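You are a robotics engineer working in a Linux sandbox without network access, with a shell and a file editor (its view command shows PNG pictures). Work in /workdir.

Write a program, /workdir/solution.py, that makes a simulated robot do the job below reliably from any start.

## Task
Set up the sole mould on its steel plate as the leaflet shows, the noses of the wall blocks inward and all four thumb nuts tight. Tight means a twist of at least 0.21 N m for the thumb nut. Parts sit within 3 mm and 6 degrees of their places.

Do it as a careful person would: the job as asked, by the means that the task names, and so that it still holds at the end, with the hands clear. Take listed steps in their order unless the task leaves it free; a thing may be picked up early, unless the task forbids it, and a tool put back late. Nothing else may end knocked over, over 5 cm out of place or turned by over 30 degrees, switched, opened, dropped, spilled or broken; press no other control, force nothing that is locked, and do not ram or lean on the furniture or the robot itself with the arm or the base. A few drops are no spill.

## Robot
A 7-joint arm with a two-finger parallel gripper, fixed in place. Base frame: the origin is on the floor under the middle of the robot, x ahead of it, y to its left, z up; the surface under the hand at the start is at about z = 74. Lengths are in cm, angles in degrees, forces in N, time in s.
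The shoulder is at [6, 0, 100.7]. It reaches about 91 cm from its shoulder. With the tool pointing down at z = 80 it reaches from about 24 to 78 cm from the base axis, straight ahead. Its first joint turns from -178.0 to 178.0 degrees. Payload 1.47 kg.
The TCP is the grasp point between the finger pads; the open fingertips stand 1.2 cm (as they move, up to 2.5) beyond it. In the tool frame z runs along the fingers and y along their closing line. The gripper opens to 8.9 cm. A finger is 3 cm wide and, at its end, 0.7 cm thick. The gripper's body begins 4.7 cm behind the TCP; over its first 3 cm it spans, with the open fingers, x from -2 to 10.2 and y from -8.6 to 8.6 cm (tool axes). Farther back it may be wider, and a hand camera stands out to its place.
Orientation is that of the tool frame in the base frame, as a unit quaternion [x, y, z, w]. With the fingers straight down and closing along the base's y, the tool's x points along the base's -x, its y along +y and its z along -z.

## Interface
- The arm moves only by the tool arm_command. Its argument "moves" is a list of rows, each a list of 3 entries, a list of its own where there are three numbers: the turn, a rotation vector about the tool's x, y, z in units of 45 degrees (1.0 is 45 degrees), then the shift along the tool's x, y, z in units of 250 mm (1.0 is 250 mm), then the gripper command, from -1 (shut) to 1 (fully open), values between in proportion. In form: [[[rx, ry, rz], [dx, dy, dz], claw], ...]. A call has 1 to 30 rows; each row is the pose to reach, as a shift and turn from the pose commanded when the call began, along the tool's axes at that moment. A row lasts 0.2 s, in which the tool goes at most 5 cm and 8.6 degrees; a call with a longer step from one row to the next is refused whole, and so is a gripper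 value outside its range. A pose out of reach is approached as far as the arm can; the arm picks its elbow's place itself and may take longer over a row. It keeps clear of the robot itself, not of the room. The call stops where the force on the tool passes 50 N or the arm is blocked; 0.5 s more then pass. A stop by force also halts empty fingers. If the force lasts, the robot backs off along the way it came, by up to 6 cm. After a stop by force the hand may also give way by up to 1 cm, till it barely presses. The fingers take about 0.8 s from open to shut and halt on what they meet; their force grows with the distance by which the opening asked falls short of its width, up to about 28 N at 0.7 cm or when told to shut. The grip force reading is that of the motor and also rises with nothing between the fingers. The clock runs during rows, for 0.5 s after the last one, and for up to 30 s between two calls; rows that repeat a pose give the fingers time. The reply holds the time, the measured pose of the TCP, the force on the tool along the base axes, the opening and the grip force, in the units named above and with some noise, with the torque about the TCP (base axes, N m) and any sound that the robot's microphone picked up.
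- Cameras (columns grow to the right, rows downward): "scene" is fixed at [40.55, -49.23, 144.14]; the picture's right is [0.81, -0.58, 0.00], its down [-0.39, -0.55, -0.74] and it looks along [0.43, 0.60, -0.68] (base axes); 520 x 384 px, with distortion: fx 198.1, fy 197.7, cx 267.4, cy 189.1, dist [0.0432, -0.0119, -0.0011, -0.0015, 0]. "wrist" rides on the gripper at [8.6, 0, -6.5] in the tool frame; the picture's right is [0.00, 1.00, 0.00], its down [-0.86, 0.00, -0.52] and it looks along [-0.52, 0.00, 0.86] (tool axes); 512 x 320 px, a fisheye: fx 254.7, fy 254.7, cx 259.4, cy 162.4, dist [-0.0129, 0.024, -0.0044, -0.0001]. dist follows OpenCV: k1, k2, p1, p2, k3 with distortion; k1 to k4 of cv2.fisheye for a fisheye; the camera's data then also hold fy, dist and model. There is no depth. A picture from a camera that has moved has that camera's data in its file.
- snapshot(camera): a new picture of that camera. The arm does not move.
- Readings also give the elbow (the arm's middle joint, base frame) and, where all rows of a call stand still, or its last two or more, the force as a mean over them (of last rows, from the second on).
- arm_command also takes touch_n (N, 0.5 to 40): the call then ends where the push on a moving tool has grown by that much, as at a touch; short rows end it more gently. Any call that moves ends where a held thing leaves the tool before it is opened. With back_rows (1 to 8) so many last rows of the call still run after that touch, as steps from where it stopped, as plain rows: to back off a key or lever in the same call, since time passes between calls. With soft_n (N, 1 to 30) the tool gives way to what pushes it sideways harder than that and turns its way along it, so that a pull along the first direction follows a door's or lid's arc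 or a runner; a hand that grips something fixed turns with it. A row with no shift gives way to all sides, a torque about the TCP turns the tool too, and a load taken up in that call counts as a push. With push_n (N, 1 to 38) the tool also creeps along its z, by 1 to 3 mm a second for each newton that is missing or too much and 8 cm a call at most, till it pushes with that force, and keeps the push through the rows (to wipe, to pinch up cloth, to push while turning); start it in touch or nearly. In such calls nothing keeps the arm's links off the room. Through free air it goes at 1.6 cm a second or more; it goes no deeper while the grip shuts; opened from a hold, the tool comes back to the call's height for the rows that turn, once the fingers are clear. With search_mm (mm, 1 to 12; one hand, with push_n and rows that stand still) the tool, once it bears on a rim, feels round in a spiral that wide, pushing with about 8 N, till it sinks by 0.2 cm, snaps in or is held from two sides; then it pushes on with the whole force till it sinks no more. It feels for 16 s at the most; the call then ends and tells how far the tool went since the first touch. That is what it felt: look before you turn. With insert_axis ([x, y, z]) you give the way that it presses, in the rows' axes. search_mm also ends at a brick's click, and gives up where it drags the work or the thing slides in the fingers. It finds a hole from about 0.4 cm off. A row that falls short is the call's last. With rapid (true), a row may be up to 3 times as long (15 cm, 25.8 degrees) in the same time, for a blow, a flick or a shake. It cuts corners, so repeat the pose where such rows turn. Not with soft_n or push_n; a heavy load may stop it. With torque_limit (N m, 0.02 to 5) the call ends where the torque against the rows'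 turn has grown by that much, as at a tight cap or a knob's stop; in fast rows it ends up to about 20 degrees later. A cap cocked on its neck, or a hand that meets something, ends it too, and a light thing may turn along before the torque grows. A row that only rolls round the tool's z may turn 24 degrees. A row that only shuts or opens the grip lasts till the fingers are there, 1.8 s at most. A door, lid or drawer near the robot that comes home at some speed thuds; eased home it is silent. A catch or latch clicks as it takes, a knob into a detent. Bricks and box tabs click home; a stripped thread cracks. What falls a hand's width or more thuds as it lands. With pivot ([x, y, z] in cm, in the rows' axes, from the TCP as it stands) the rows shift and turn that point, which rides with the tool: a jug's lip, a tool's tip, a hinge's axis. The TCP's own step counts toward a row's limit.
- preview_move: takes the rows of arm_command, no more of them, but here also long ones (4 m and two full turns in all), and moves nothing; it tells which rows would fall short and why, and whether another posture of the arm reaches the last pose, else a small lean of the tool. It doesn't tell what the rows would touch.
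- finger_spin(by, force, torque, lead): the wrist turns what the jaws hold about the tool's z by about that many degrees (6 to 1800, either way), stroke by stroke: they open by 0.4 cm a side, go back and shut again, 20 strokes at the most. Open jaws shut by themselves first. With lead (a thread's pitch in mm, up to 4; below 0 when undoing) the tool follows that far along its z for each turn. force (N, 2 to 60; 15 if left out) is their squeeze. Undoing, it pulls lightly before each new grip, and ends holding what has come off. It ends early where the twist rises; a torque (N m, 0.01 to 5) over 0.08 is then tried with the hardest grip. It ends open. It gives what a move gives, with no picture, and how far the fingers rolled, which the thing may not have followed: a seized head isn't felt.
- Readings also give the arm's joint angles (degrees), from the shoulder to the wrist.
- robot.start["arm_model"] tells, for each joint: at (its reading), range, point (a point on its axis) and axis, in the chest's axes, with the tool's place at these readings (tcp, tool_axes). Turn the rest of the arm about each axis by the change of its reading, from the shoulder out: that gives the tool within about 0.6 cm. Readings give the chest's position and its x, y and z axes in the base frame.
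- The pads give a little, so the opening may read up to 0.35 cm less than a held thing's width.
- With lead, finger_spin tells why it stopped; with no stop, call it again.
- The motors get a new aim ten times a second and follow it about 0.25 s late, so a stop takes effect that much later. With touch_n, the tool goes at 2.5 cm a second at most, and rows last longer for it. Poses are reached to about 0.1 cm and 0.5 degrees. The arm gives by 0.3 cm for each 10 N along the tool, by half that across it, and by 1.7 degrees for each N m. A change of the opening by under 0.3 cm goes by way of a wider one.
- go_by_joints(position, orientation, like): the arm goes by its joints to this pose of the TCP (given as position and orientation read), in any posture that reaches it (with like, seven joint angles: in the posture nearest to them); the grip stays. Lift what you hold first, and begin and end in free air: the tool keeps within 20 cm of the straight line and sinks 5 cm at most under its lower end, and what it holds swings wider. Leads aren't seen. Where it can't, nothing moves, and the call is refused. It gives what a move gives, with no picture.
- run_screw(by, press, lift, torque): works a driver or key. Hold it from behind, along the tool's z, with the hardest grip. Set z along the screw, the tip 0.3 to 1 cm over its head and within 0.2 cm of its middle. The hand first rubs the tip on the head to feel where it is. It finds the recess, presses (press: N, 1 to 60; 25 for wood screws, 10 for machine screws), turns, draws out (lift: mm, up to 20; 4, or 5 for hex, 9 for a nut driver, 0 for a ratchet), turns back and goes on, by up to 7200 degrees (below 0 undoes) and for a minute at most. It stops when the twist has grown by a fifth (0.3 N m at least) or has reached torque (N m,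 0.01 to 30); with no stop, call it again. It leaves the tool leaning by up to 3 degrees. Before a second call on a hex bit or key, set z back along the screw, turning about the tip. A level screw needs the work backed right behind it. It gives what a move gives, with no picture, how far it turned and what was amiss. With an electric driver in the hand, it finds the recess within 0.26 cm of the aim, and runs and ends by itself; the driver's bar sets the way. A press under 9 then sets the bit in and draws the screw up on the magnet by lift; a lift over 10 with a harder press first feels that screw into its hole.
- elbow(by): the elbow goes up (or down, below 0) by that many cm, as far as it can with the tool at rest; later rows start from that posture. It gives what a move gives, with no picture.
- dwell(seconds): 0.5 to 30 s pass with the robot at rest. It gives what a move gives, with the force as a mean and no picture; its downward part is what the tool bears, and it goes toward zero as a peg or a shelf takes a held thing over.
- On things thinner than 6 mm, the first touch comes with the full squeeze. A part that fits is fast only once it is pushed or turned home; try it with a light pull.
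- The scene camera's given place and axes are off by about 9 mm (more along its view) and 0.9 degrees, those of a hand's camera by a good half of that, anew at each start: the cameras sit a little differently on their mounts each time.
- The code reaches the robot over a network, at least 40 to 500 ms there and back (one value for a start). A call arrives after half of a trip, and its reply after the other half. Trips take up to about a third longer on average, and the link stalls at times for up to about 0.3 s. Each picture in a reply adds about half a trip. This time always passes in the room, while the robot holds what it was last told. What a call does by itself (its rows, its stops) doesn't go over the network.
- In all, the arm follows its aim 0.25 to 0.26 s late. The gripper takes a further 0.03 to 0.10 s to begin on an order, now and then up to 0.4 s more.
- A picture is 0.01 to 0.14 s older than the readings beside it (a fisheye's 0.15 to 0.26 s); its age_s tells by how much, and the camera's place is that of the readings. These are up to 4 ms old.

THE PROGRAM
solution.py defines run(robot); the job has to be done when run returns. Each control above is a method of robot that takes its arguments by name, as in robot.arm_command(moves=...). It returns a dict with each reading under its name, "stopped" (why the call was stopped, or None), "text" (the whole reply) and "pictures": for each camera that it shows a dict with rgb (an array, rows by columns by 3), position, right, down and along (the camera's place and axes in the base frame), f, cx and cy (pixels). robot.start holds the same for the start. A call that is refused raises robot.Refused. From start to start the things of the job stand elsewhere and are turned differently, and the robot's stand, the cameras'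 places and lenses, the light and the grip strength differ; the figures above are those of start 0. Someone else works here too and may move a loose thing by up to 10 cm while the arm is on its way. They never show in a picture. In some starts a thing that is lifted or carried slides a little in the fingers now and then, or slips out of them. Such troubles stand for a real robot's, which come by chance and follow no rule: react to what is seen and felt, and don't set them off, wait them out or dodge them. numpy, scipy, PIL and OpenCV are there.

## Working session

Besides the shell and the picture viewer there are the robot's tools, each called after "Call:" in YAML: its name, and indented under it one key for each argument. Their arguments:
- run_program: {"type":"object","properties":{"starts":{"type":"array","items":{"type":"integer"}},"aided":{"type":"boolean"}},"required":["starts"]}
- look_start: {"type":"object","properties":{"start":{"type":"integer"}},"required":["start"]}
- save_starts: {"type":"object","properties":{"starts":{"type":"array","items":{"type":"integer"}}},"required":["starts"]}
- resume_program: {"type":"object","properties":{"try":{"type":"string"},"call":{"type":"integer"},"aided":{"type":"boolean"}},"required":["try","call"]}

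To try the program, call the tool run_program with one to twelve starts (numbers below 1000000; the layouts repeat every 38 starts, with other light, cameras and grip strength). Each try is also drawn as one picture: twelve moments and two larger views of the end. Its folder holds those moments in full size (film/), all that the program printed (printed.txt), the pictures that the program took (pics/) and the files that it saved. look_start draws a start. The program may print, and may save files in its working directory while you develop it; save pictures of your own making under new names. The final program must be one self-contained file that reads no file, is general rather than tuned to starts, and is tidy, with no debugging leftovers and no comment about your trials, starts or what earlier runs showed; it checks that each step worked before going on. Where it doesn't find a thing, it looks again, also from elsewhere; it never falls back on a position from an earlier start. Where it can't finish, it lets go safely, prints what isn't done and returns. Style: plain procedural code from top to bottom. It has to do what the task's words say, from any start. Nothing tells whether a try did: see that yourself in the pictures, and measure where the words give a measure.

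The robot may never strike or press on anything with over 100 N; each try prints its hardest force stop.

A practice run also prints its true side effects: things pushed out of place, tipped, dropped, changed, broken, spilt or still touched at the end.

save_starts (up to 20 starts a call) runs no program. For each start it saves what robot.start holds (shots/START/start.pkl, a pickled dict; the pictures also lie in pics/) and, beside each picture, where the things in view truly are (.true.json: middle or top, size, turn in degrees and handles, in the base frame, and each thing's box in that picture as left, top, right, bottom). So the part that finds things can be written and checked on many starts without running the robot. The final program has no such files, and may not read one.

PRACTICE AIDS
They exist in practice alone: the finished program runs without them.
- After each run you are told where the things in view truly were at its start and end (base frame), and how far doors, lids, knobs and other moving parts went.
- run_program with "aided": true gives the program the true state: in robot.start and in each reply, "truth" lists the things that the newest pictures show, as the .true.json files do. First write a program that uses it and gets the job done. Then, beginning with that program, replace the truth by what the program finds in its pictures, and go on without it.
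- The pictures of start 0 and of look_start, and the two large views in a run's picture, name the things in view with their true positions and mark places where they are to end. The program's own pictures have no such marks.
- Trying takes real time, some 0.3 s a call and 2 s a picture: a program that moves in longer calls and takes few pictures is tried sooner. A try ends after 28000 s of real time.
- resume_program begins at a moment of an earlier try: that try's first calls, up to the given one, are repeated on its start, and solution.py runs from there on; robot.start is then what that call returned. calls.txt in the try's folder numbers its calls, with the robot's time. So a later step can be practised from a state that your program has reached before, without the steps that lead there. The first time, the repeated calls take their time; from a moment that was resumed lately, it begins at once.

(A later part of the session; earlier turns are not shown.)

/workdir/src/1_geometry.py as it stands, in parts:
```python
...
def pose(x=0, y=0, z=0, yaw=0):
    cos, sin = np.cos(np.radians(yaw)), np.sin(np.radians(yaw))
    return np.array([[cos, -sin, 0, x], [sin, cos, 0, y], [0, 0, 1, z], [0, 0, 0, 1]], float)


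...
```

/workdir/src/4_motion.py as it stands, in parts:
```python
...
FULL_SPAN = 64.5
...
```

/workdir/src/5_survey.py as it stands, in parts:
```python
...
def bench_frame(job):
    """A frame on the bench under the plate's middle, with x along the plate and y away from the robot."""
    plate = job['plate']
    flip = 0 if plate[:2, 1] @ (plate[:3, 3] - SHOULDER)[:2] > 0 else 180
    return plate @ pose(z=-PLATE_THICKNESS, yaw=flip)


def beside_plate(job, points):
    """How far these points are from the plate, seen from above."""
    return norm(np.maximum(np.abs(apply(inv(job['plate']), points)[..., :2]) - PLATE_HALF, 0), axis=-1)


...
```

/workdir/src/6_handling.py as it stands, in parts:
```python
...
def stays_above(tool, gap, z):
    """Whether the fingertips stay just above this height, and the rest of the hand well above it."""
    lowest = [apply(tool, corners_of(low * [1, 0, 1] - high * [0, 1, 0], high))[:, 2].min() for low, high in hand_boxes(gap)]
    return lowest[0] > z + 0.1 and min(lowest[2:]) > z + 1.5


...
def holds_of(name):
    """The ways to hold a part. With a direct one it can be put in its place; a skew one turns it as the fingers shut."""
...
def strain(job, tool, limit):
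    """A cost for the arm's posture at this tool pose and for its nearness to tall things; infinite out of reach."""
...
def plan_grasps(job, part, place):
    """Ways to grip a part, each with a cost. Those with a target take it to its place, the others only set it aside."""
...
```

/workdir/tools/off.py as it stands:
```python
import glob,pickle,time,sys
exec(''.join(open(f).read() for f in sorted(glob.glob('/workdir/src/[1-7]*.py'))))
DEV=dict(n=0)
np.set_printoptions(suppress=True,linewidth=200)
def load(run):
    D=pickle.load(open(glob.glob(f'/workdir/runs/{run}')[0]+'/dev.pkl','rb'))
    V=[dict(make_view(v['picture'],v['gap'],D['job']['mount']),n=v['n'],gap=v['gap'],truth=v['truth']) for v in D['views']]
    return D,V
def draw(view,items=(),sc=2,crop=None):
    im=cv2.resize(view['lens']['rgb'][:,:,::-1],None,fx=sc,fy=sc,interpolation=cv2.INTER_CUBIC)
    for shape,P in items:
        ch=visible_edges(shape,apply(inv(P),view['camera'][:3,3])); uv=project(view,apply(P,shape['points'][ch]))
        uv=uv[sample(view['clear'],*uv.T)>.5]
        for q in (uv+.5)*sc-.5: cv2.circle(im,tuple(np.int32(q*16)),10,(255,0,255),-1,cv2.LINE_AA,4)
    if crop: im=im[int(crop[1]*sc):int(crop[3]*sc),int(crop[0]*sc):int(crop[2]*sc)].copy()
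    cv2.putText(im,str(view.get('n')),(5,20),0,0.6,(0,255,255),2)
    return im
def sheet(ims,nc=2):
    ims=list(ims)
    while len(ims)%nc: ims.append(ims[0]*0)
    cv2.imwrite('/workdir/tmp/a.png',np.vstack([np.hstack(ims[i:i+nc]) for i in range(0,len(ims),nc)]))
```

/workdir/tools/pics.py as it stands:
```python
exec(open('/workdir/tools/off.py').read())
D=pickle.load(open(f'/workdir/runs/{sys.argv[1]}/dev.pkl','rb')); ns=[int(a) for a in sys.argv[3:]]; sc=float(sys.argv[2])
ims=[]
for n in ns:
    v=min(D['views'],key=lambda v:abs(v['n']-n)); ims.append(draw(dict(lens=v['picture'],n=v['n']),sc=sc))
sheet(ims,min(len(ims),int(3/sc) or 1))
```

```bash
cd /workdir && for s in 41 49; do echo == $s; grep -n -v -E "^   (hover|down|at grasp|placed|spin|spun|hold|held|search)" runs/017_start$s/log.txt | sed -n '/thumb nut/,$p' | cut -c1-260 | head -120; done
```

```text
== 41
189:thumb nut [38.7 37.7 74. ] r 50.0 tilt 0 ((0, 0, 135), 180, 0, 0, 0) 0.0 direct 455
190:   untwine [ 23.  11.  27. 116.  -6.  54.   5.] [ 49.  11.   0. 116.   0.  54.   0.] [ 48.  10.   2. 116.  -0.  54.   0.] 458
191:   measure [ 0.05 -0.04 -0.  ] [0.86, 0.49] 460 TRUE [-0.   0.1 -0. ] yaw 0 tilt 0
192:   measure [ 0.    0.07 -0.  ] [0.79, 0.36] 462 TRUE [-0.  0. -0.] yaw 0 tilt 0
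205:thumb nut [ 61.7 -38.4  74. ] r 67.7 tilt 0 ((0, 0, 45), 180, 0, 0, 0) 0.0 direct 482
206:   untwine [-20.  50. -26.  59.  20.  76.  -2.] [-35.  50.   0.  59.   0.  74.   7.] [-34.  47.  -1.  60.   0.  74.   7.] 486
207:   measure [ 0.1  -0.07 -0.  ] [0.82, 0.57] 488 TRUE [-0.1  0.1 -0. ] yaw 0 tilt 0
208:   measure [-0.03  0.01 -0.  ] [0.87, 0.41] 490 TRUE [-0.1  0.1 -0. ] yaw 0 tilt 0
211:INJECT thumb nut 498
212:   SLIPPED [28.1  7.6  6. ] 498 None
213:   FIND thumb nut [([46.7, -20.9, 74.0], 0.78, 0.81)]
214:thumb nut [ 43.3 -38.3  74. ] r 53.5 tilt 0 ((0, 0, 45), 180, 0, 0, 0) 0.0 direct 502
215:   measure [ 0.08 -0.03 -0.  ] [0.94, 0.57] 506 
216:   measure [ 0.1  -0.01 -0.  ] [0.83, 0.43] 508 
229:thumb nut [28.8 34.8 74. ] r 41.6 tilt 0 ((0, 0, 150), 180, 0, 0, 0) 0.0 direct 528
230:   measure [-0.02 -0.05 -0.  ] [0.94, 0.52] 533 TRUE [-0. -0. -0.] yaw 0 tilt 0
231:   measure [-0.07  0.   -0.  ] [0.76, 0.42] 535 TRUE [ 0.1 -0.  -0. ] yaw 0 tilt 0
234:INJECT thumb nut 542
235:   SLIPPED [-9.2 -7.3  6.7] 542 None
236:   FIND thumb nut []
237:   FIND thumb nut []
238:   FIND thumb nut [([38.4, 30.8, 74.0], 0.4, 0.47)]
239:   ANYHOW thumb nut [ 39.1  30.4  75.3 -44.4 -80.2   4.1] tilt 88 [(0.55, 0.78), (0.53, 0.77), (0.54, 0.44), (0.53, 0.77), (0.5, 0.79), (0.53, 0.79), (0.51, 0.78), (0.44, 0.62)] 0
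240:thumb nut [ 46.7 -20.9  74. ] r 45.8 tilt 0 ((0, 0, 15), 180, 0, 0, 0) 13.2 direct 550
241:   untwine [ -0.   3. -27. 125.   2.  52. -44.] [-27.   3.   0. 125.   0.  52. -42.] [-18.   2.  -9. 126.   0.  52. -43.] 552
242:   measure [ 0.02 -0.03  0.  ] [0.52, 0.4] 554 TRUE [-0.1 -0.   0.2] yaw 0 tilt 15
243:   measure [-0.1  -0.11  0.  ] [0.45, 0.34] 556 TRUE [-0.   0.1  0.2] yaw 0 tilt 15
245:   NO GRIP False 4.52 2.69
246:   FIND thumb nut [([46.7, -21.0, 74.0], 0.75, 0.81)]
247:thumb nut [ 46.7 -21.   74. ] r 45.8 tilt 0 ((0, 0, 15), 0, 0, 0, 0) 13.8 direct 563
248:   measure [-0.03  0.01  0.  ] [0.54, 0.49] 566 TRUE [-0.1 -0.1  0.2] yaw 0 tilt 16
249:   measure [0.23 0.05 0.  ] [0.42, 0.36] 568 TRUE [-0.3 -0.1  0.2] yaw 0 tilt 16
250:   FIND thumb nut [([46.7, -21.0, 74.0], 0.77, 0.83)]
251:thumb nut [ 46.7 -21.   74. ] r 45.8 tilt 0 ((0, 0, 15), 0, 0, 0, 0) 14.2 direct 571
252:   measure [-0.04  0.    0.  ] [0.59, 0.51] 574 TRUE [-0.1 -0.   0.2] yaw 0 tilt 16
253:   measure [0.25 0.07 0.  ] [0.4, 0.18] 576 TRUE [-0.3 -0.1  0.2] yaw 0 tilt 16
254:   FIND thumb nut [([46.7, -20.8, 74.0], 0.76, 0.8)]
255:thumb nut [ 46.7 -20.8  74. ] r 45.8 tilt 0 ((0, 0, 15), 0, 0, 0, 0) 10.7 direct 579
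256:   measure [-0.05 -0.12  0.  ] [0.55, 0.47] 582 TRUE [-0.1 -0.   0.2] yaw 0 tilt 16
257:   measure [0.32 0.07 0.  ] [0.36, 0.19] 584 TRUE [-0.4 -0.1  0.2] yaw 0 tilt 16
258:   FIND thumb nut [([46.8, -20.9, 74.0], 0.77, 0.89)]
259:thumb nut [ 46.8 -20.9  74. ] r 45.8 tilt 0 ((0, 0, 15), 0, 0, 0, 0) 12.9 direct 587
260:   measure [-0.04 -0.    0.  ] [0.62, 0.51] 590 TRUE [-0.1 -0.1  0.2] yaw 0 tilt 16
261:   measure [0.21 0.01 0.  ] [0.43, 0.17] 592 TRUE [-0.3 -0.1  0.2] yaw 0 tilt 16
262:   FIND thumb nut [([46.7, -21.0, 74.0], 0.78, 0.84)]
263:thumb nut [ 46.7 -21.   74. ] r 45.8 tilt 0 ((0, 0, 15), 0, 0, 0, 0) 14.2 direct 595
264:   measure [-0.05  0.01  0.  ] [0.57, 0.52] 598 TRUE [-0.1 -0.1  0.2] yaw 0 tilt 16
265:   measure [0.27 0.08 0.  ] [0.39, 0.18] 600 TRUE [-0.4 -0.1  0.2] yaw 0 tilt 16
266:   FIND thumb nut [([46.7, -20.9, 74.0], 0.77, 0.83)]
267:thumb nut [ 46.7 -20.9  74. ] r 45.8 tilt 0 ((0, 0, 15), 0, 0, 0, 0) 13.5 direct 603
268:   measure [-0.01 -0.01  0.  ] [0.58, 0.48] 606 TRUE [-0.1 -0.   0.2] yaw 0 tilt 16
269:   measure [0.26 0.07 0.  ] [0.4, 0.22] 608 TRUE [-0.4 -0.1  0.2] yaw 0 tilt 16
270:   FIND thumb nut [([46.7, -20.9, 74.0], 0.78, 0.84)]
271:thumb nut [ 46.7 -20.9  74. ] r 45.8 tilt 0 ((0, 0, 15), 0, 0, 0, 0) 13.8 direct 611
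272:   measure [-0.04 -0.01  0.  ] [0.58, 0.47] 614 TRUE [-0.1 -0.   0.2] yaw 0 tilt 16
273:   measure [0.33 0.08 0.  ] [0.36, 0.21] 616 TRUE [-0.4 -0.1  0.2] yaw 0 tilt 16
274:   FIND thumb nut [([46.8, -20.9, 74.0], 0.76, 0.84)]
275:thumb nut [ 46.8 -20.9  74. ] r 45.8 tilt 0 ((0, 0, 15), 0, 0, 0, 0) 13.6 direct 619
276:   measure [-0.05 -0.03  0.  ] [0.58, 0.52] 622 TRUE [-0.1 -0.   0.2] yaw 0 tilt 16
277:   measure [0.27 0.02 0.  ] [0.38, 0.19] 624 TRUE [-0.4 -0.1  0.2] yaw 0 tilt 16
278:   FIND thumb nut [([46.7, -20.9, 74.0], 0.79, 0.83)]
279:thumb nut [ 46.7 -20.9  74. ] r 45.8 tilt 0 ((0, 0, 15), 0, 0, 0, 0) 12.7 direct 627
280:   measure [-0.   -0.05  0.  ] [0.56, 0.49] 630 TRUE [-0.1 -0.   0.2] yaw 0 tilt 16
281:   measure [0.21 0.11 0.  ] [0.43, 0.2] 632 TRUE [-0.3 -0.2  0.2] yaw 0 tilt 16
282:   FIND thumb nut [([46.7, -21.0, 74.0], 0.78, 0.81)]
283:thumb nut [ 46.7 -21.   74. ] r 45.8 tilt 0 ((0, 0, 15), 0, 0, 0, 0) 14.6 direct 635
284:   measure [-0.03  0.03  0.  ] [0.62, 0.43] 638 TRUE [-0.1 -0.1  0.2] yaw 0 tilt 16
285:   measure [0.25 0.04 0.  ] [0.38, 0.19] 640 TRUE [-0.4 -0.1  0.2] yaw 0 tilt 16
286:   FIND thumb nut [([46.8, -21.0, 74.0], 0.75, 0.83)]
287:thumb nut [ 46.8 -21.   74. ] r 45.8 tilt 0 ((0, 0, 15), 0, 0, 0, 0) 14.1 direct 643
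288:   measure [-0.04  0.03  0.  ] [0.62, 0.47] 646 TRUE [-0.1 -0.1  0.2] yaw 0 tilt 16
289:   measure [0.27 0.05 0.  ] [0.44, 0.36] 648 TRUE [-0.4 -0.1  0.2] yaw 0 tilt 16
290:   FIND thumb nut [([46.7, -21.0, 74.0], 0.79, 0.84)]
291:thumb nut [ 46.7 -21.   74. ] r 45.8 tilt 0 ((0, 0, 15), 0, 0, 0, 0) 15.8 direct 651
292:   untwine [-47.   2.  20. 126.  -1.  52. 138.] [-27.   2.   0. 126.   0.  52. 138.] [-27.   2.   0. 126.   0.  52. 137.] 653
293:   measure [-0.03  0.09  0.  ] [0.65, 0.48] 655 TRUE [-0.1 -0.1  0.2] yaw 0 tilt 16
294:   measure [0.24 0.06 0.  ] [0.44, 0.19] 657 TRUE [-0.3 -0.1  0.2] yaw 0 tilt 16
295:   FIND thumb nut [([46.7, -21.0, 74.0], 0.76, 0.83)]
296:Traceback (most recent call last):
297:  File "solution.py", line 1383, in run
298:    part = fit_part(job, name, job['plate'] @ place)
299:  File "solution.py", line 1360, in fit_part
300:    raise GiveUp(f'the {name} does not go into its place')
301:<run_path>.GiveUp: the thumb nut does not go into its place
302:Stopped: the thumb nut does not go into its place. Not fitted: thumb nut, thumb nut.
== 49
168:thumb nut [10.7 56.  74. ] r 56.2 tilt 0 ((0, 0, 135), 180, 0, 0, 0) 0.0 direct 423
169:   untwine [ 67.  23.  22. 101. -10.  58.   2.] [ 85.  23.   0. 101.   0.  58.  -4.] [ 86.  21.  -0. 101.  -0.  58.  -4.] 426
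170:   measure [ 0.04 -0.05 -0.  ] [0.89, 0.49] 428 TRUE [-0.1  0.  -0.1] yaw 0 tilt 0
171:   measure [ 0.    0.02 -0.  ] [0.8, 0.32] 430 TRUE [-0.1 -0.  -0.1] yaw 0 tilt 0
174:INJECT thumb nut 438
175:   SLIPPED [-19.   -0.9   6.8] 438 None
176:   FIND thumb nut [([23.7, 65.5, 74.0], 0.67, 0.73)]
177:   FIND thumb nut [([23.7, 65.5, 74.0], 0.67, 0.58)]
178:   FIND thumb nut [([23.5, 65.6, 74.0], 0.77, 0.61)]
179:   ANYHOW thumb nut [ 23.6  65.7  75.5 157.   86.7   0.7] tilt 1 [(0.68, 0.89), (0.68, 0.9), (0.68, 0.9), (0.69, 0.9), (0.67, 0.89), (0.66, 0.89), (0.68, 0.89), (0.64, 0.75)] 3
180:thumb nut [ 3.4 59.8 74. ] r 59.8 tilt 0 ((0, 0, 135), 180, 0, 0, 0) 0.0 direct 446
181:   measure [-0.03 -0.03 -0.  ] [0.87, 0.5] 449 TRUE [-0.1 -0.  -0.1] yaw 0 tilt 0
182:   measure [ 0.04  0.04 -0.  ] [0.79, 0.32] 451 TRUE [-0.1 -0.1 -0.1] yaw 0 tilt 0
195:thumb nut [51.4  3.5 74. ] r 45.6 tilt 0 ((0, 0, 45), 180, 0, 0, 0) 0.0 direct 473
196:   measure [ 0.01 -0.06 -0.  ] [0.87, 0.58] 477 TRUE [-0.   0.  -0.1] yaw 0 tilt 0
197:   measure [-0.01 -0.   -0.  ] [0.86, 0.36] 479 TRUE [-0.   0.  -0.1] yaw 0 tilt 0
200:INJECT thumb nut 488
201:   SLIPPED [14.3 -2.8  7.1] 488 None
202:   FIND thumb nut [([58.2, 19.2, 74.0], 0.71, 0.75)]
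203:   FIND thumb nut [([71.3, 32.6, 74.0], 0.79, 0.94), ([58.2, 19.2, 74.0], 0.65, 0.73)]
204:   FIND thumb nut [([71.3, 32.6, 74.0], 0.78, 0.97), ([58.2, 19.2, 74.0], 0.65, 0.67)]
205:   ANYHOW thumb nut [ 58.2  19.4  74.3  11.6 -10.5  98.7] tilt 14 [(0.0, 0.87), (0.0, 0.88), (0.0, 0.87), (0.0, 0.88), (0.0, 0.87), (0.0, 0.88), (0.0, 0.87), (0.36, 0.72)] 7
206:thumb nut [71.3 32.7 74. ] r 73.0 tilt 0 ((0, 0, 75), 180, 6, 0, 0) 12.5 fetch 496
207:   measure [ 0.01  0.03 -0.  ] [0.79, 0.51] 499 TRUE [-0.1 -0.  -0.1] yaw 0 tilt 0
208:   measure [ 0.05 -0.05 -0.  ] [0.88, 0.48] 501 TRUE [-0.1  0.  -0.1] yaw 0 tilt 0
212:   set down [ 0.01 -0.02 -0.01 -0.19 -0.08 -0.21] 0 [66. 14. 77. -0. -0. -6.] 514
213:thumb nut [70.4 15.8 74. ] r 66.4 tilt 0 ((0, 0, 75), 180, 0, 0, 0) 0.0 direct 516
214:   measure [0.05 0.1  0.  ] [0.85, 0.52] 520 TRUE [ 0.  -0.1 -0.1] yaw 0 tilt 0
215:   measure [ 0.01 -0.03  0.  ] [0.88, 0.38] 522 TRUE [-0.  -0.  -0.1] yaw 0 tilt 0
229:thumb nut [23.6 65.7 75.5] r 68.0 tilt 1 ((0, 0, 105), 180, 138) 16.1 fetch 543
230:   untwine [ 25.  48.  54.  92.   3.  38. -73.] [ 74.  48.   0.  92.   0.  40. -58.] [ 43.  38.  29.  90.  31.  44. -89.] 546
231:   measure [-0.1   0.09 -0.  ] [0.79, 0.91] 548 TRUE [0.1 0.2 0.4] yaw 0 tilt 180
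232:thumb nut [58.2 19.2 74. ] r 55.6 tilt 0 ((0, 0, 0), 180, 0, 0, 0) 21.9 direct 548
233:   measure [-0.11 -0.09  0.  ] [0.46, 0.87] 552 
234:thumb nut [58.1 19.1 75.5] r 55.5 tilt 0 ((0, 0, 225), 180, 138) 20.8 fetch 552
235:   untwine [ 72.  20. -40. 117. -41.  46. 108.] [ 22.  20.   0. 117.   0.  40.  67.] [ 56.  17. -22. 116. -48.  51. 112.] 555
236:   measure [ 0.12 -0.07  0.  ] [0.84, 0.88] 557 TRUE [ 0.  -0.1  0.2] yaw 0 tilt 180
237:thumb nut [58.2 19.2 74. ] r 55.6 tilt 0 ((0, 0, 0), 180, 0, 0, 0) 21.9 direct 557
238:   measure [-0.09 -0.07  0.  ] [0.55, 0.82] 561 
239:thumb nut [58.1 19.1 75.5] r 55.5 tilt 0 ((0, 0, 225), 180, 138) 20.8 fetch 561
240:   untwine [ 54.  17. -21. 116. -48.  50. 112.] [ 22.  17.   0. 116.   0.  39.  66.] [ 54.  17. -21. 116. -48.  50. 112.] 564
241:   measure [ 0.12 -0.09  0.  ] [0.8, 0.84] 566 TRUE [-0.  -0.1  0.2] yaw 0 tilt 180
242:thumb nut [58.2 19.2 74. ] r 55.6 tilt 0 ((0, 0, 0), 180, 0, 0, 0) 21.9 direct 566
243:   measure [-0.1  -0.07  0.  ] [0.51, 0.79] 570 
244:thumb nut [58.1 19.1 75.5] r 55.5 tilt 0 ((0, 0, 225), 180, 138) 20.8 fetch 570
245:   untwine [ 56.  17. -23. 116. -48.  50. 112.] [ 22.  17.   0. 116.   0.  39.  67.] [ 56.  17. -23. 116. -48.  50. 112.] 573
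246:   measure [ 0.08 -0.01  0.  ] [0.79, 0.79] 575 TRUE [ 0.   0.  -0.2] yaw 0 tilt 180
247:   measure [ 0.   -0.03  0.  ] [0.64, 0.84] 577 TRUE [ 0.  -0.1  0.2] yaw 0 tilt 180
248:thumb nut [58.2 19.2 74. ] r 55.6 tilt 0 ((0, 0, 0), 180, 0, 0, 0) 21.9 direct 577
249:   measure [-0.08 -0.08  0.  ] [0.49, 0.8] 581 
250:thumb nut [58.1 19.1 75.5] r 55.5 tilt 0 ((0, 0, 225), 180, 138) 20.8 fetch 581
251:   untwine [ 54.  17. -21. 115. -48.  51. 111.] [ 22.  17.   0. 115.   0.  40.  66.] [ 54.  17. -21. 115. -48.  51. 111.] 584
252:   measure [ 0.09 -0.07  0.  ] [0.72, 0.8] 586 TRUE [-0.  -0.1  0.2] yaw 0 tilt 180
253:thumb nut [58.2 19.2 74. ] r 55.6 tilt 0 ((0, 0, 0), 180, 0, 0, 0) 21.9 direct 586
254:   measure [-0.1  -0.05  0.  ] [0.5, 0.81] 590 
255:thumb nut [58.1 19.1 75.5] r 55.5 tilt 0 ((0, 0, 225), 180, 138) 20.8 fetch 590
256:   untwine [ 56.  17. -23. 116. -48.  50. 112.] [ 22.  17.   0. 116.   0.  39.  66.] [ 56.  17. -23. 116. -48.  50. 111.] 593
257:   measure [ 0.1  -0.09  0.  ] [0.72, 0.79] 595 TRUE [-0.  -0.1  0.2] yaw 0 tilt 180
258:thumb nut [58.2 19.2 74. ] r 55.6 tilt 0 ((0, 0, 0), 180, 0, 0, 0) 21.9 direct 595
259:   measure [-0.08 -0.11  0.  ] [0.54, 0.8] 599 
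260:thumb nut [58.1 19.1 75.5] r 55.5 tilt 0 ((0, 0, 225), 180, 138) 20.8 fetch 599
261:   untwine [ 55.  17. -22. 116. -48.  51. 112.] [ 22.  17.   0. 116.   0.  39.  66.] [ 55.  17. -22. 116. -48.  51. 112.] 602
262:   measure [ 0.07 -0.09  0.  ] [0.68, 0.77] 604 TRUE [ 0.  -0.1  0.2] yaw 0 tilt 180
263:thumb nut [58.2 19.2 74. ] r 55.6 tilt 0 ((0, 0, 0), 180, 0, 0, 0) 21.9 direct 604
264:   measure [-0.1  -0.08  0.  ] [0.53, 0.84] 608 
265:Traceback (most recent call last):
266:  File "solution.py", line 1383, in run
267:    part = fit_part(job, name, job['plate'] @ place)
268:  File "solution.py", line 1360, in fit_part
269:    raise GiveUp(f'the {name} does not go into its place')
270:<run_path>.GiveUp: the thumb nut does not go into its place
271:Stopped: the thumb nut does not go into its place. Not fitted: thumb nut, thumb nut.
```

```bash
cd /workdir && python3 tools/pics.py 017_start41 1.5 501 554 556 566 && cp tmp/a.png tmp/b.png && python3 tools/pics.py 017_start49 1.5 548 552 575 577
```

```text
(no output)
```

View /workdir/tmp/b.png

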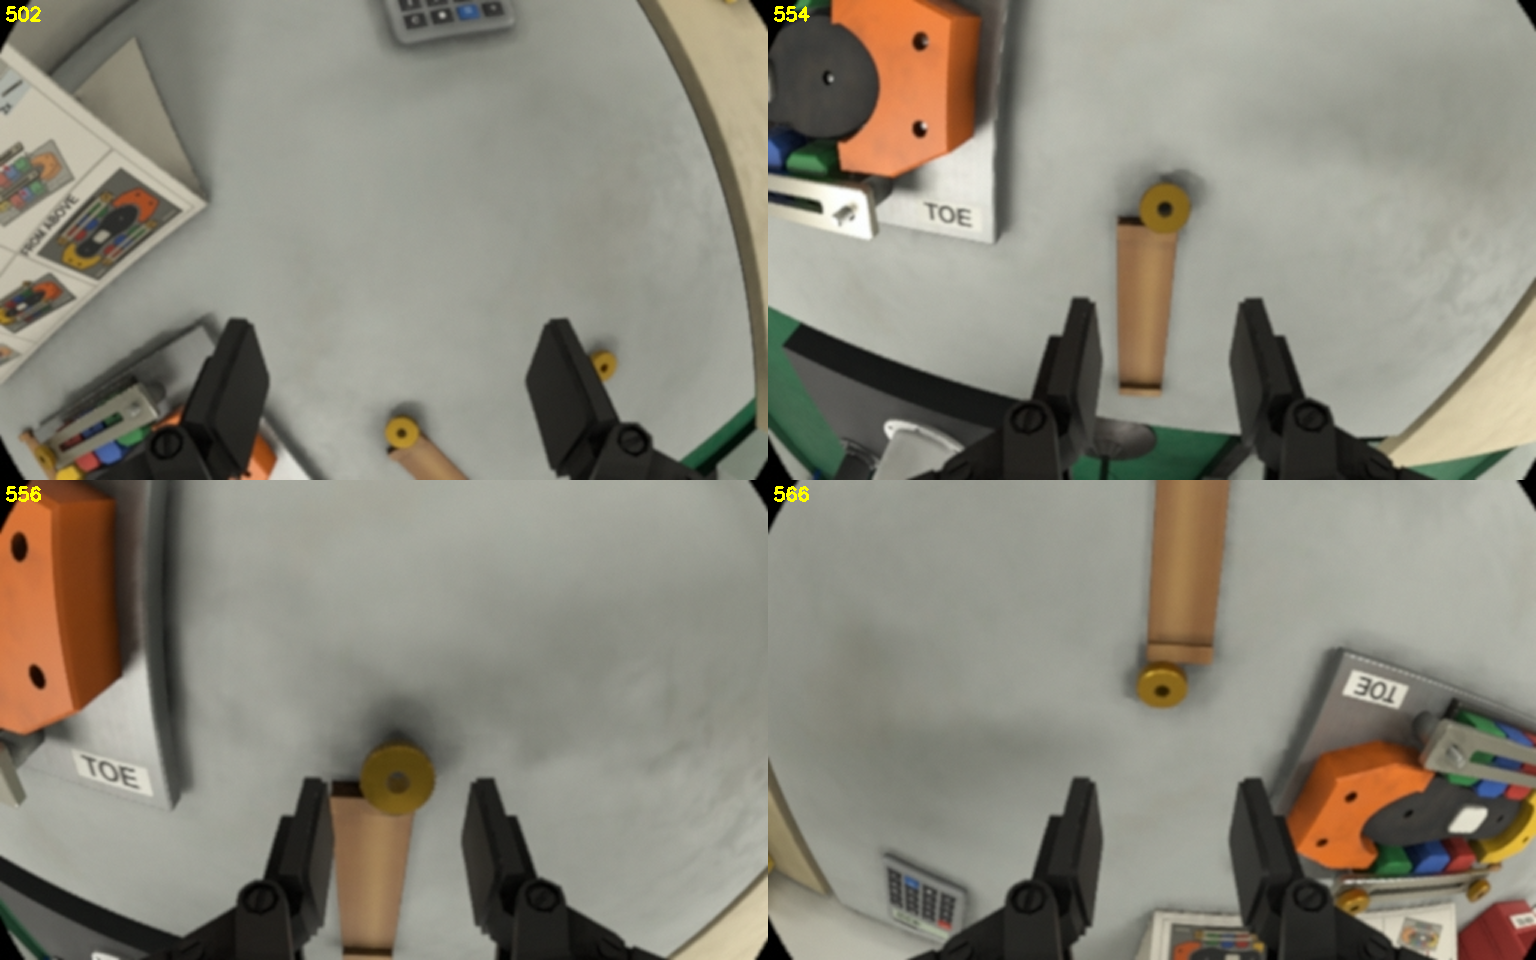

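View /workdir/tmp/a.png

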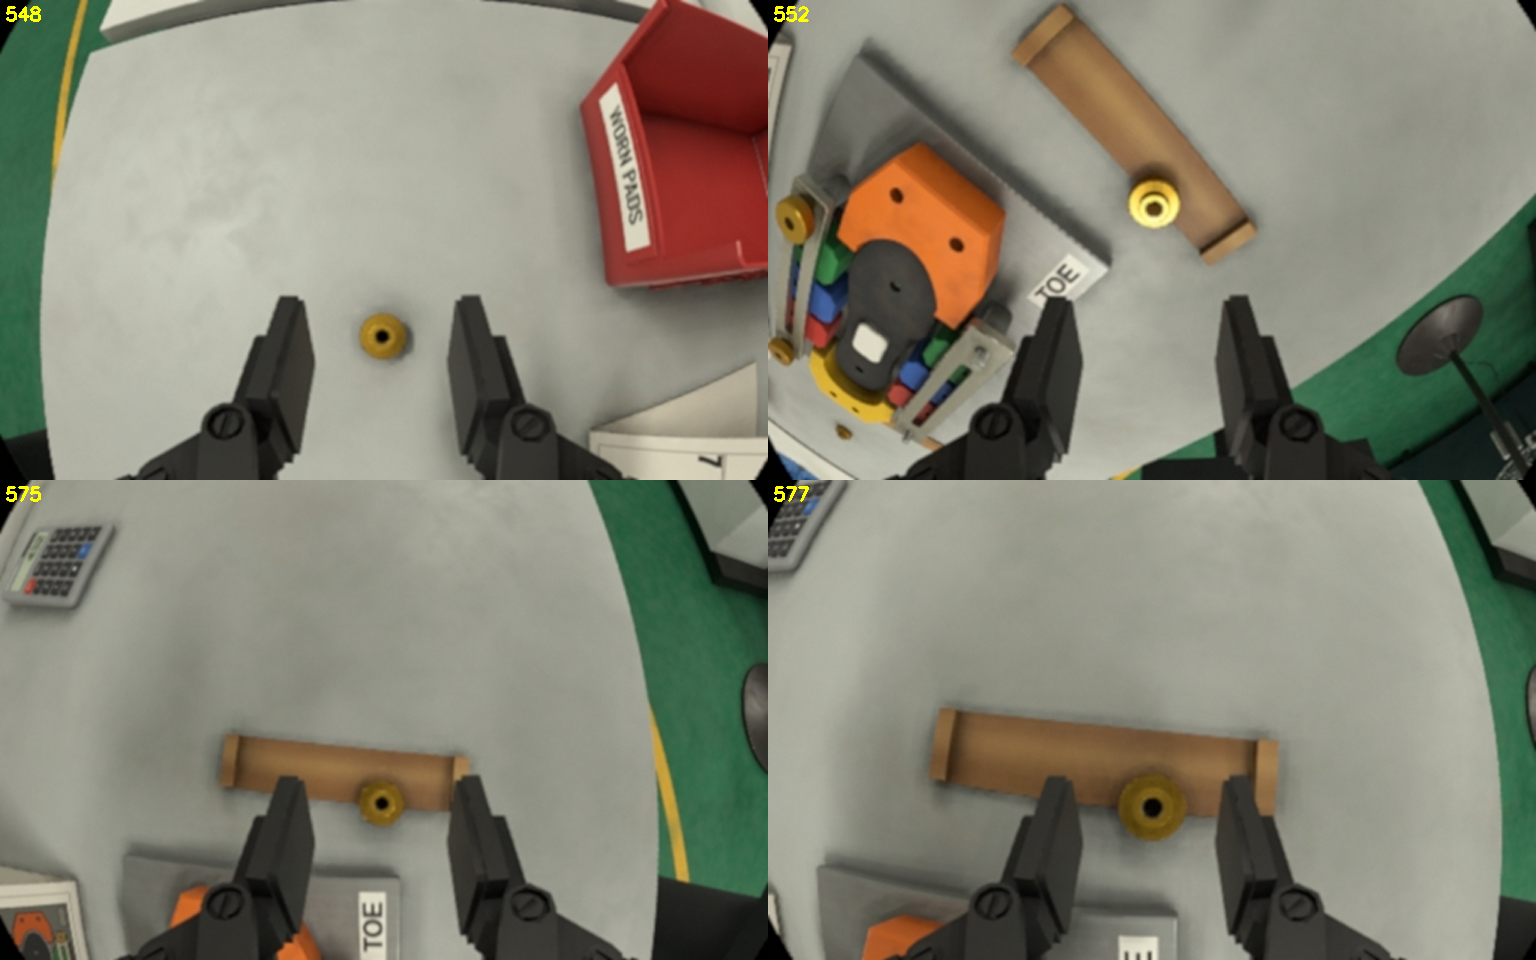

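```bash
cd /workdir && for s in 45 48 40; do echo == $s; grep -v -E "^   (hover|down|at grasp|placed|spin|spun|hold|held|search|untwine)" runs/017_start$s/log.txt | grep -A14 INJECT | cut -c1-230 | head -60; done
```

```text
== 45
INJECT red wall block 175
   SLIPPED [-22.2 -13.8   7.6] 175 None
   FIND red wall block []
   FIND red wall block [([41.7, 3.9, 74.0], 0.48, 0.35)]
   FIND red wall block [([42.0, 3.7, 74.0], 0.48, 0.31)]
   ANYHOW red wall block [ 42.8   3.8  75.1 -28.4 -28.8  87.2] tilt 37 [(0.67, 0.96), (0.67, 0.96), (0.67, 0.96), (0.67, 0.96), (0.53, 0.62), (0.25, 0.27), (0.2, 0.27), (0.68, 0.94)] 1
red wall block [42.8  3.8 75.1] r 37.0 tilt 37 ((0, 0, 90), 0, -30, 0, 0) 14.0 fetch 184
   measure [-0.02 -0.01  0.17] [0.96] 187 TRUE [ 0.1  0.  -0.1] yaw -1 tilt 37
   measure [-0.    0.03 -0.  ] [0.93] 189 TRUE [ 0.1 -0.  -0.1] yaw -1 tilt 37
  #196 STOP arm_command stopped in row 7: the held thing left the tool; the commanded pose is now the measured one
   SLIPPED [-24.4  -8.4   6.2] 196 stopped in row 7: the held thing left the tool; the commanded pose is now the measured one
   FIND red wall block [([41.6, 4.6, 74.0], 0.48, 0.57)]
   FIND red wall block [([41.4, 4.9, 74.0], 0.44, 0.44)]
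   FIND red wall block [([41.4, 4.9, 74.0], 0.44, 0.38)]
   ANYHOW red wall block [ 42.7   4.8  76.  -71.3 -63.3  66.2] tilt 88 [(0.65, 0.71), (0.6, 0.51), (0.6, 0.52), (0.67, 0.74), (0.61, 0.55), (0.55, 0.57), (0.55, 0.49), (0.64, 0.71)] 3
== 48
INJECT green wall block 312
   SLIPPED [-19.7 -11.5   7.7] 312 None
   FIND green wall block []
   FIND green wall block []
   FIND green wall block [([6.8, 31.9, 74.1], 0.35, 0.19)]
   ANYHOW green wall block [ 21.7  43.6  76.7  81.9 -32.2  51. ] tilt 84 [(0.46, 0.49), (0.46, 0.51), (0.46, 0.51), (0.41, 0.36), (0.51, 0.57), (0.5, 0.49), (0.47, 0.57), (0.44, 0.45)] 4
LOOSE [('thumb', 0.73, 0.91), ('thumb', 0.72, 0.91), ('thumb', 0.67, 0.94), ('thumb', 0.69, 0.9), ('slott', 0.75, 0.83), ('slott', 0.76, 0.82)] MISSING {'green wall block': 1}
   ANYHOW green wall block [ 21.3  39.9  76.7 -59.1 -53.9 -69.1] tilt 74 [(0.19, 0.61), (0.22, 0.55), (0.27, 0.37), (0.26, 0.47), (0.17, 0.45), (0.17, 0.42), (0.21, 0.56), (0.29, 0.6)] 7
   ANYHOW green wall block [-13.5  50.5  79.6  53.2 101.7 105.9] tilt 88 [(0.48, 0.49), (0.51, 0.51), (0.56, 0.5), (0.55, 0.48), (0.56, 0.38), (0.53, 0.47), (0.55, 0.48), (0.49, 0.53)] 2
   ANYHOW green wall block [  6.1  90.5  75.1  23.   98.2 -45.5] tilt 83 [(0.3, 0.53), (0.33, 0.63), (0.32, 0.56), (0.33, 0.6), (0.31, 0.64), (0.32, 0.55), (0.31, 0.54), (0.33, 0.61)] 1
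   ANYHOW green wall block [  22.    43.5   74.2   10.9   71.  -112.9] tilt 59 [(0.34, 0.63), (0.41, 0.58), (0.28, 0.58), (0.36, 0.63), (0.27, 0.54), (0.39, 0.46), (0.33, 0.47), (0.32, 0.64)] 1
   ANYHOW green wall block [ 21.7  43.7  76.6  84.  -31.5  49.1] tilt 86 [(0.46, 0.71), (0.46, 0.74), (0.45, 0.57), (0.35, 0.4), (0.46, 0.56), (0.45, 0.55), (0.41, 0.54), (0.45, 0.74)] 1
   ANYHOW green wall block [  49.5   38.8   77.5  -26.7   51.  -127.6] tilt 45 [(0.17, 0.35), (0.19, 0.44), (0.2, 0.5), (0.0, 0.38), (0.17, 0.38), (0.13, 0.33), (0.19, 0.38), (0.17, 0.36)] 2
   ANYHOW green wall block [ 32.1   2.3  79.5 -19.5 -68.9 108.5] tilt 60 [(0.33, 0.33), (0.36, 0.29), (0.36, 0.36), (0.3, 0.29), (0.3, 0.27), (0.37, 0.39), (0.29, 0.23), (0.31, 0.24)] 5
   ANYHOW green wall block [ 49.9  38.9  79.6 138.8 -52.6  60.8] tilt 48 [(0.27, 0.56), (0.26, 0.61), (0.29, 0.6), (0.25, 0.55), (0.27, 0.53), (0.25, 0.61), (0.23, 0.55), (0.25, 0.55)] 2
== 40
INJECT red wall block 304
   SLIPPED [-10.3  -4.1   6.9] 304 None
   FIND red wall block [([62.7, 23.1, 74.0], 0.81, 0.55), ([46.0, 27.6, 74.0], 0.57, 0.57)]
   FIND red wall block [([46.1, 27.8, 74.0], 0.68, 0.42), ([62.2, 23.8, 74.0], 0.55, 0.41)]
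   FIND red wall block [([46.5, 27.2, 74.0], 0.83, 0.35), ([62.2, 23.8, 74.0], 0.55, 0.3)]
   ANYHOW red wall block [ 62.9  23.1  75.7   1.4  -6.1 -86.2] tilt 6 [(0.6, 0.88), (0.6, 0.88), (0.6, 0.89), (0.6, 0.89), (0.43, 0.56), (0.13, 0.26), (0.14, 0.26), (0.62, 0.87)] 3
red wall block [62.9 23.1 75.7] r 61.5 tilt 6 ((0, 0, 90), 180, -24, 1.2, 0) 16.4 fetch 312
   measure [-0.   -0.03  0.53] [0.89] 315 TRUE [-0.  0. -0.] yaw -0 tilt 5
   measure [-0.   -0.04  0.23] [0.71] 317 TRUE [ 0.   0.  -0.1] yaw -0 tilt 5
   set down [ 0.05 -0.17  0.06  0.09 -0.13 -0.2 ] 0 [45. 14. 78.  0.  0. 23.] 328
red wall block [48.3 10.6 74. ] r 43.7 tilt 0 ((0, 0, 90), 180, 0, 0, 0) 0.2 direct 330
   measure [ 0.09  0.17 -2.14] [0.94] 334 TRUE [0.1 0.  0. ] yaw 0 tilt 0
   measure [ 0.04 -0.01  0.05] [0.96] 336 TRUE [0.  0.1 0. ] yaw 0 tilt 0
blue wall block [55.  -0.4 74. ] r 49.0 tilt 0 ((0, 0, 90), 0, 0, 0, 0) 0.2 direct 351
   measure [0.02 0.02 0.47] [0.83] 355 TRUE [-0. -0.  0.] yaw -0 tilt 0
--
INJECT blue wall block 368
   SLIPPED [-19.8  16.    8.6] 368 None
  #369 mean force: [0.14, -0.04, 0.04] / heard: thud, thud
   FIND blue wall block []
   FIND blue wall block []
   FIND blue wall block []
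   ANYHOW blue wall block [  37.5    4.6   75.3  -36.2 -107.2 -108.5] tilt 90 [(0.0, 0.1), (0.0, 0.26), (0.0, 0.28), (0.0, 0.07), (0.0, 0.11), (0.0, 0.14), (0.0, 0.1), (0.0, 0.11)] 2
LOOSE [('green', 0.74, 0.98), ('thumb', 0.7, 0.97), ('blue ', 0.7, 0.96), ('thumb', 0.69, 0.98), ('green', 0.68, 0.99), ('thumb', 0.73, 0.92), ('slott', 0.8, 0.84), ('thumb', 0.69, 0.97), ('slott', 0.7, 0.88)] MISSING {'blue wall 
   ANYHOW blue wall block [ 59.1  53.4  77.1  64.4  78.9 144.3] tilt 70 [(0.14, 0.65), (0.09, 0.67), (0.12, 0.65), (0.12, 0.71), (0.11, 0.68), (0.1, 0.63), (0.1, 0.73), (0.02, 0.71)] 0
   ANYHOW blue wall block [-10.2  63.   75.9  -6.9 -81.5 -67.4] tilt 76 [(0.51, 0.77), (0.41, 0.66), (0.48, 0.7), (0.53, 0.66), (0.47, 0.68), (0.45, 0.76), (0.45, 0.74), (0.41, 0.78)] 0
   ANYHOW blue wall block [ 16.3  89.8  73.8 -92.6  53.9 116. ] tilt 84 [(0.5, 0.64), (0.51, 0.64), (0.49, 0.63), (0.39, 0.61), (0.5, 0.7), (0.46, 0.67), (0.49, 0.63), (0.37, 0.66)] 4
   ANYHOW blue wall block [30.6 63.1 75.9  1.7 31.4 -9. ] tilt 31 [(0.21, 0.44), (0.2, 0.35), (0.21, 0.44), (0.0, 0.43), (0.19, 0.36), (0.12, 0.3), (0.12, 0.32), (0.22, 0.45)] 0
   ANYHOW blue wall block [ 29.6  19.3  78.7  73.6 -34.8 -32.8] tilt 80 [(0.13, 0.43), (0.1, 0.37), (0.1, 0.22), (0.1, 0.22), (0.09, 0.28), (0.11, 0.43), (0.12, 0.48), (0.06, 0.43)] 6
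   ANYHOW blue wall block [  75.2   58.9   82.7  -41.2 -145.    56.6] tilt 45 [(0.23, 0.71), (0.13, 0.6), (0.12, 0.54), (0.12, 0.54), (0.14, 0.62), (0.11, 0.7), (0.21, 0.78), (0.07, 0.52)] 6
   ANYHOW blue wall block [ 23.2  24.1  75.   33.8 -67.    9.3] tilt 75 [(0.0, 0.34), (0.0, 0.63), (0.0, 0.37), (0.0, 0.35), (0.0, 0.36), (0.0, 0.31), (0.0, 0.36), (0.0, 0.33)] 2
```

```bash
cd /workdir && python3 - <<'E'
exec(open('/workdir/tools/off.py').read())
ims=[]
for run,ns in (('017_start45',(180,189,200,204)),('017_start48',(316,318,320)),('017_start40',(372,))):
    D=pickle.load(open(f'/workdir/runs/{run}/dev.pkl','rb'))
    for n in ns:
        v=min(D['views'],key=lambda v:abs(v['n']-n)); ims.append(draw(dict(lens=v['picture'],n=v['n']),sc=1))
sheet(ims,3)
E
grep -v -E "^   (hover|down|at grasp|placed|spin|spun|search|untwine)" runs/017_start45/log.txt | grep -A40 INJECT | cut -c1-200 | sed -n 7,40p | grep -v ANYHOW
```

```text
red wall block [42.8  3.8 75.1] r 37.0 tilt 37 ((0, 0, 90), 0, -30, 0, 0) 14.0 fetch 184
   measure [-0.02 -0.01  0.17] [0.96] 187 TRUE [ 0.1  0.  -0.1] yaw -1 tilt 37
   measure [-0.    0.03 -0.  ] [0.93] 189 TRUE [ 0.1 -0.  -0.1] yaw -1 tilt 37
   held [-0.01  0.05  0.   -0.24 -0.14 -0.85] 0.53 194 5.28 5.28 TRUE [-0.1 -0.   0.1] yaw -1 tilt 38
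  #196 STOP arm_command stopped in row 7: the held thing left the tool; the commanded pose is now the measured one
   SLIPPED [-24.4  -8.4   6.2] 196 stopped in row 7: the held thing left the tool; the commanded pose is now the measured one
   FIND red wall block [([41.6, 4.6, 74.0], 0.48, 0.57)]
   FIND red wall block [([41.4, 4.9, 74.0], 0.44, 0.44)]
   FIND red wall block [([41.4, 4.9, 74.0], 0.44, 0.38)]
LOOSE [('blue ', 0.75, 0.97), ('red w', 0.73, 0.99), ('green', 0.72, 0.98), ('blue ', 0.73, 0.97), ('thumb', 0.75, 0.93), ('slott', 0.75, 0.93), ('thumb', 0.73, 0.95), ('thumb', 0.72, 0.95), ('thumb',
   FIND red wall block [([41.6, 4.8, 74.0], 0.5, 0.45)]
   FIND red wall block [([41.6, 5.1, 74.0], 0.49, 0.43)]
   FIND red wall block [([41.6, 5.0, 74.0], 0.49, 0.32)]
LOOSE [('red w', 0.73, 0.99), ('blue ', 0.74, 0.97), ('thumb', 0.74, 0.97), ('thumb', 0.72, 0.99), ('thumb', 0.74, 0.96), ('blue ', 0.75, 0.92), ('thumb', 0.67, 0.97), ('green', 0.65, 0.97), ('green',
```

View /workdir/tmp/a.png

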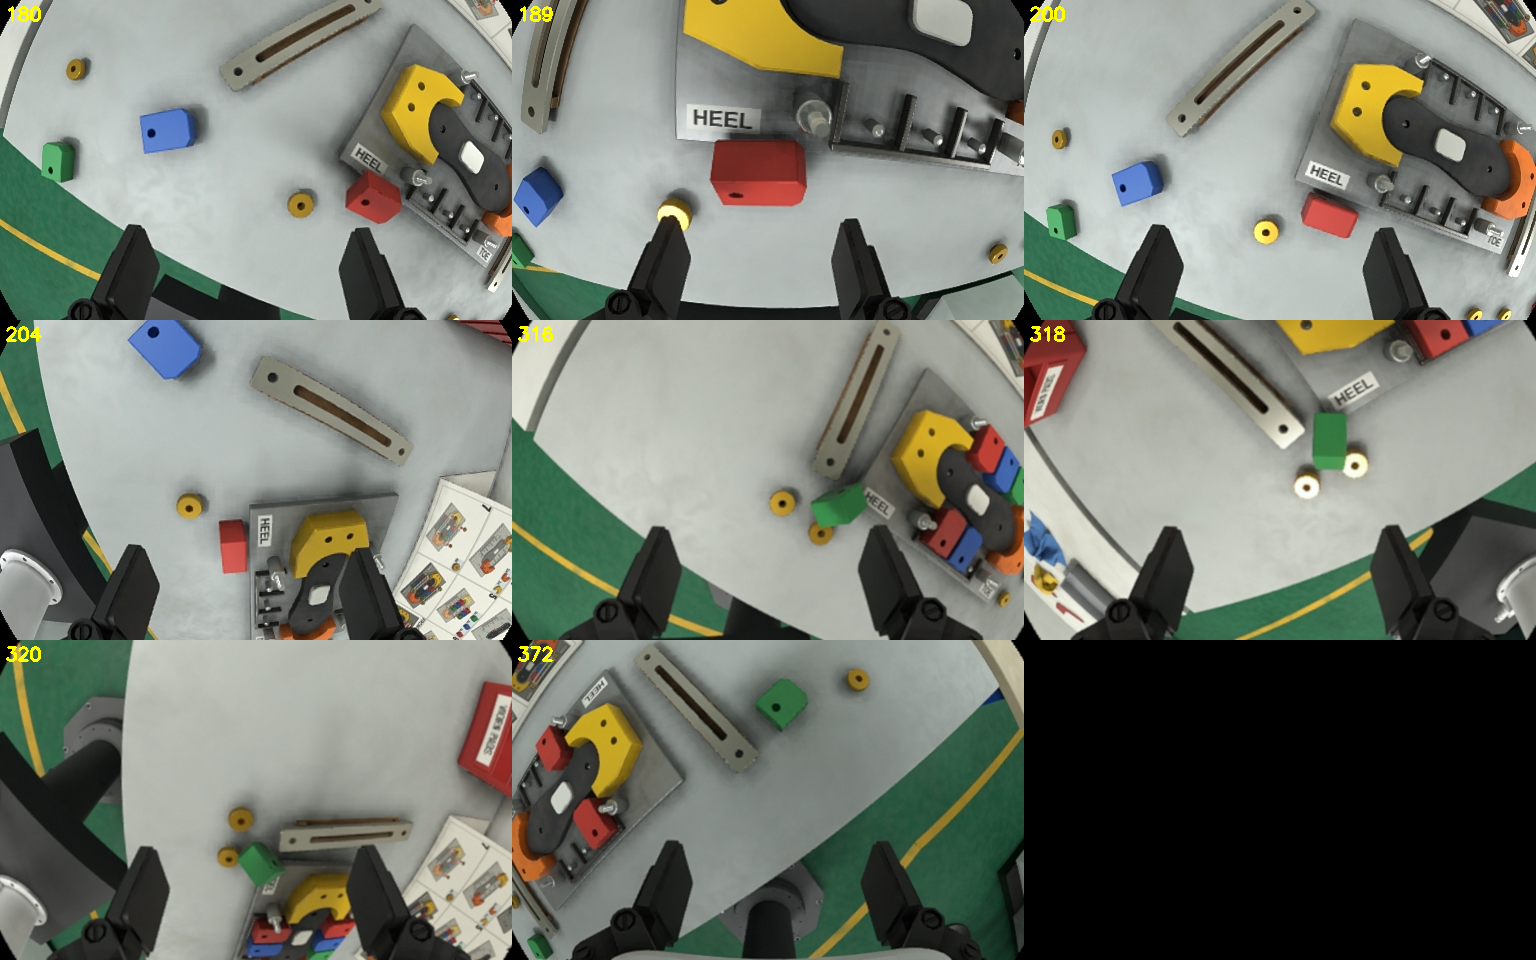

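```bash
cd /workdir && cat > tmp/t30.py <<'E'
exec(open('/workdir/tools/off.py').read())
for run,name in (('017_start45','red wall block'),('017_start48','green wall block')):
    D=pickle.load(open(f'/workdir/runs/{run}/dev.pkl','rb')); job=D['job']
    for part in job['loose']:
        if part['name']==name:
            P=part['pose']; print(run, P.round(2), beside_plate(job,P[:3,3]))
            bench=bench_frame(job)[2,3]
            n=[0,0,0]
            for way in holds_of(name):
                tool=P@way['hold']
                s=strain(job,tool,FULL_SPAN-.1)
                if s<np.inf:
                    n[0]+=1
                    if any(stays_above(tool@pose(z=-b),way['width'],bench) for b in (0,.4,.8,1.2)): n[1]+=1
            print(len(holds_of(name)),n, len(plan_grasps(job,part,job['plate']@job['to do'][0][1])))
print(sorted({(w['key'][0],w['key'][2]) for w in holds_of('red wall block')}))
E
python3 tmp/t30.py
```

```text
017_start45 [[  0.77  -0.64   0.    30.81]
 [  0.64   0.77   0.   -49.03]
 [  0.     0.     1.    73.99]
 [  0.     0.     0.     1.  ]] 26.715357353380124
204 [98, 98, 0] 98
017_start45 [[ 0.07 -0.04 -1.   42.67]
 [ 1.    0.06  0.07  4.87]
 [ 0.06 -1.    0.05 76.29]
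 [ 0.    0.    0.    1.  ]] 0.8346336168992252
204 [0, 0, 0] 0
017_start48 [[ 0.61 -0.76  0.23 21.6 ]
 [ 0.15 -0.17 -0.97 43.69]
 [ 0.78  0.62  0.01 76.75]
 [ 0.    0.    0.    1.  ]] 2.4356096500792783
204 [0, 0, 0] 0
[((0, 0, 90), -30), ((0, 0, 90), -24), ((0, 0, 90), -18), ((0, 0, 90), -12), ((0, 0, 90), -6), ((0, 0, 90), 0), ((0, 0, 90), 6), ((0, 0, 90), 12), ((0, 0, 90), 18), ((0, 0, 90), 24), ((0, 0, 90), 30), ((0, 0, 90), 36), ((0, 0, 90), 42), ((0, 0, 90), 48), ((0, 0, 90), 54), ((0, 0, 90), 60), ((0, 0, 90), 66), ((0, 0, 90), 72), ((0, 0, 90), 78), ((0, 0, 90), 84), ((0, 0, 90), 90), ((0.3, 0, 0), -30), ((0.3, 0, 0), -24), ((0.3, 0, 0), -18), ((0.3, 0, 0), -12), ((0.3, 0, 0), -6), ((0.3, 0, 0), 0), ((0.3, 0, 0), 6), ((0.3, 0, 0), 12), ((0.3, 0, 0), 18), ((0.3, 0, 0), 24), ((0.3, 0, 0), 30), ((0.3, 0, 0), 36), ((0.3, 0, 0), 42), ((0.3, 0, 0), 48), ((0.3, 0, 0), 54), ((0.3, 0, 0), 60), ((0.3, 0, 0), 66), ((0.3, 0, 0), 72), ((0.3, 0, 0), 78), ((0.3, 0, 0), 84), ((0.3, 0, 0), 90)]
```

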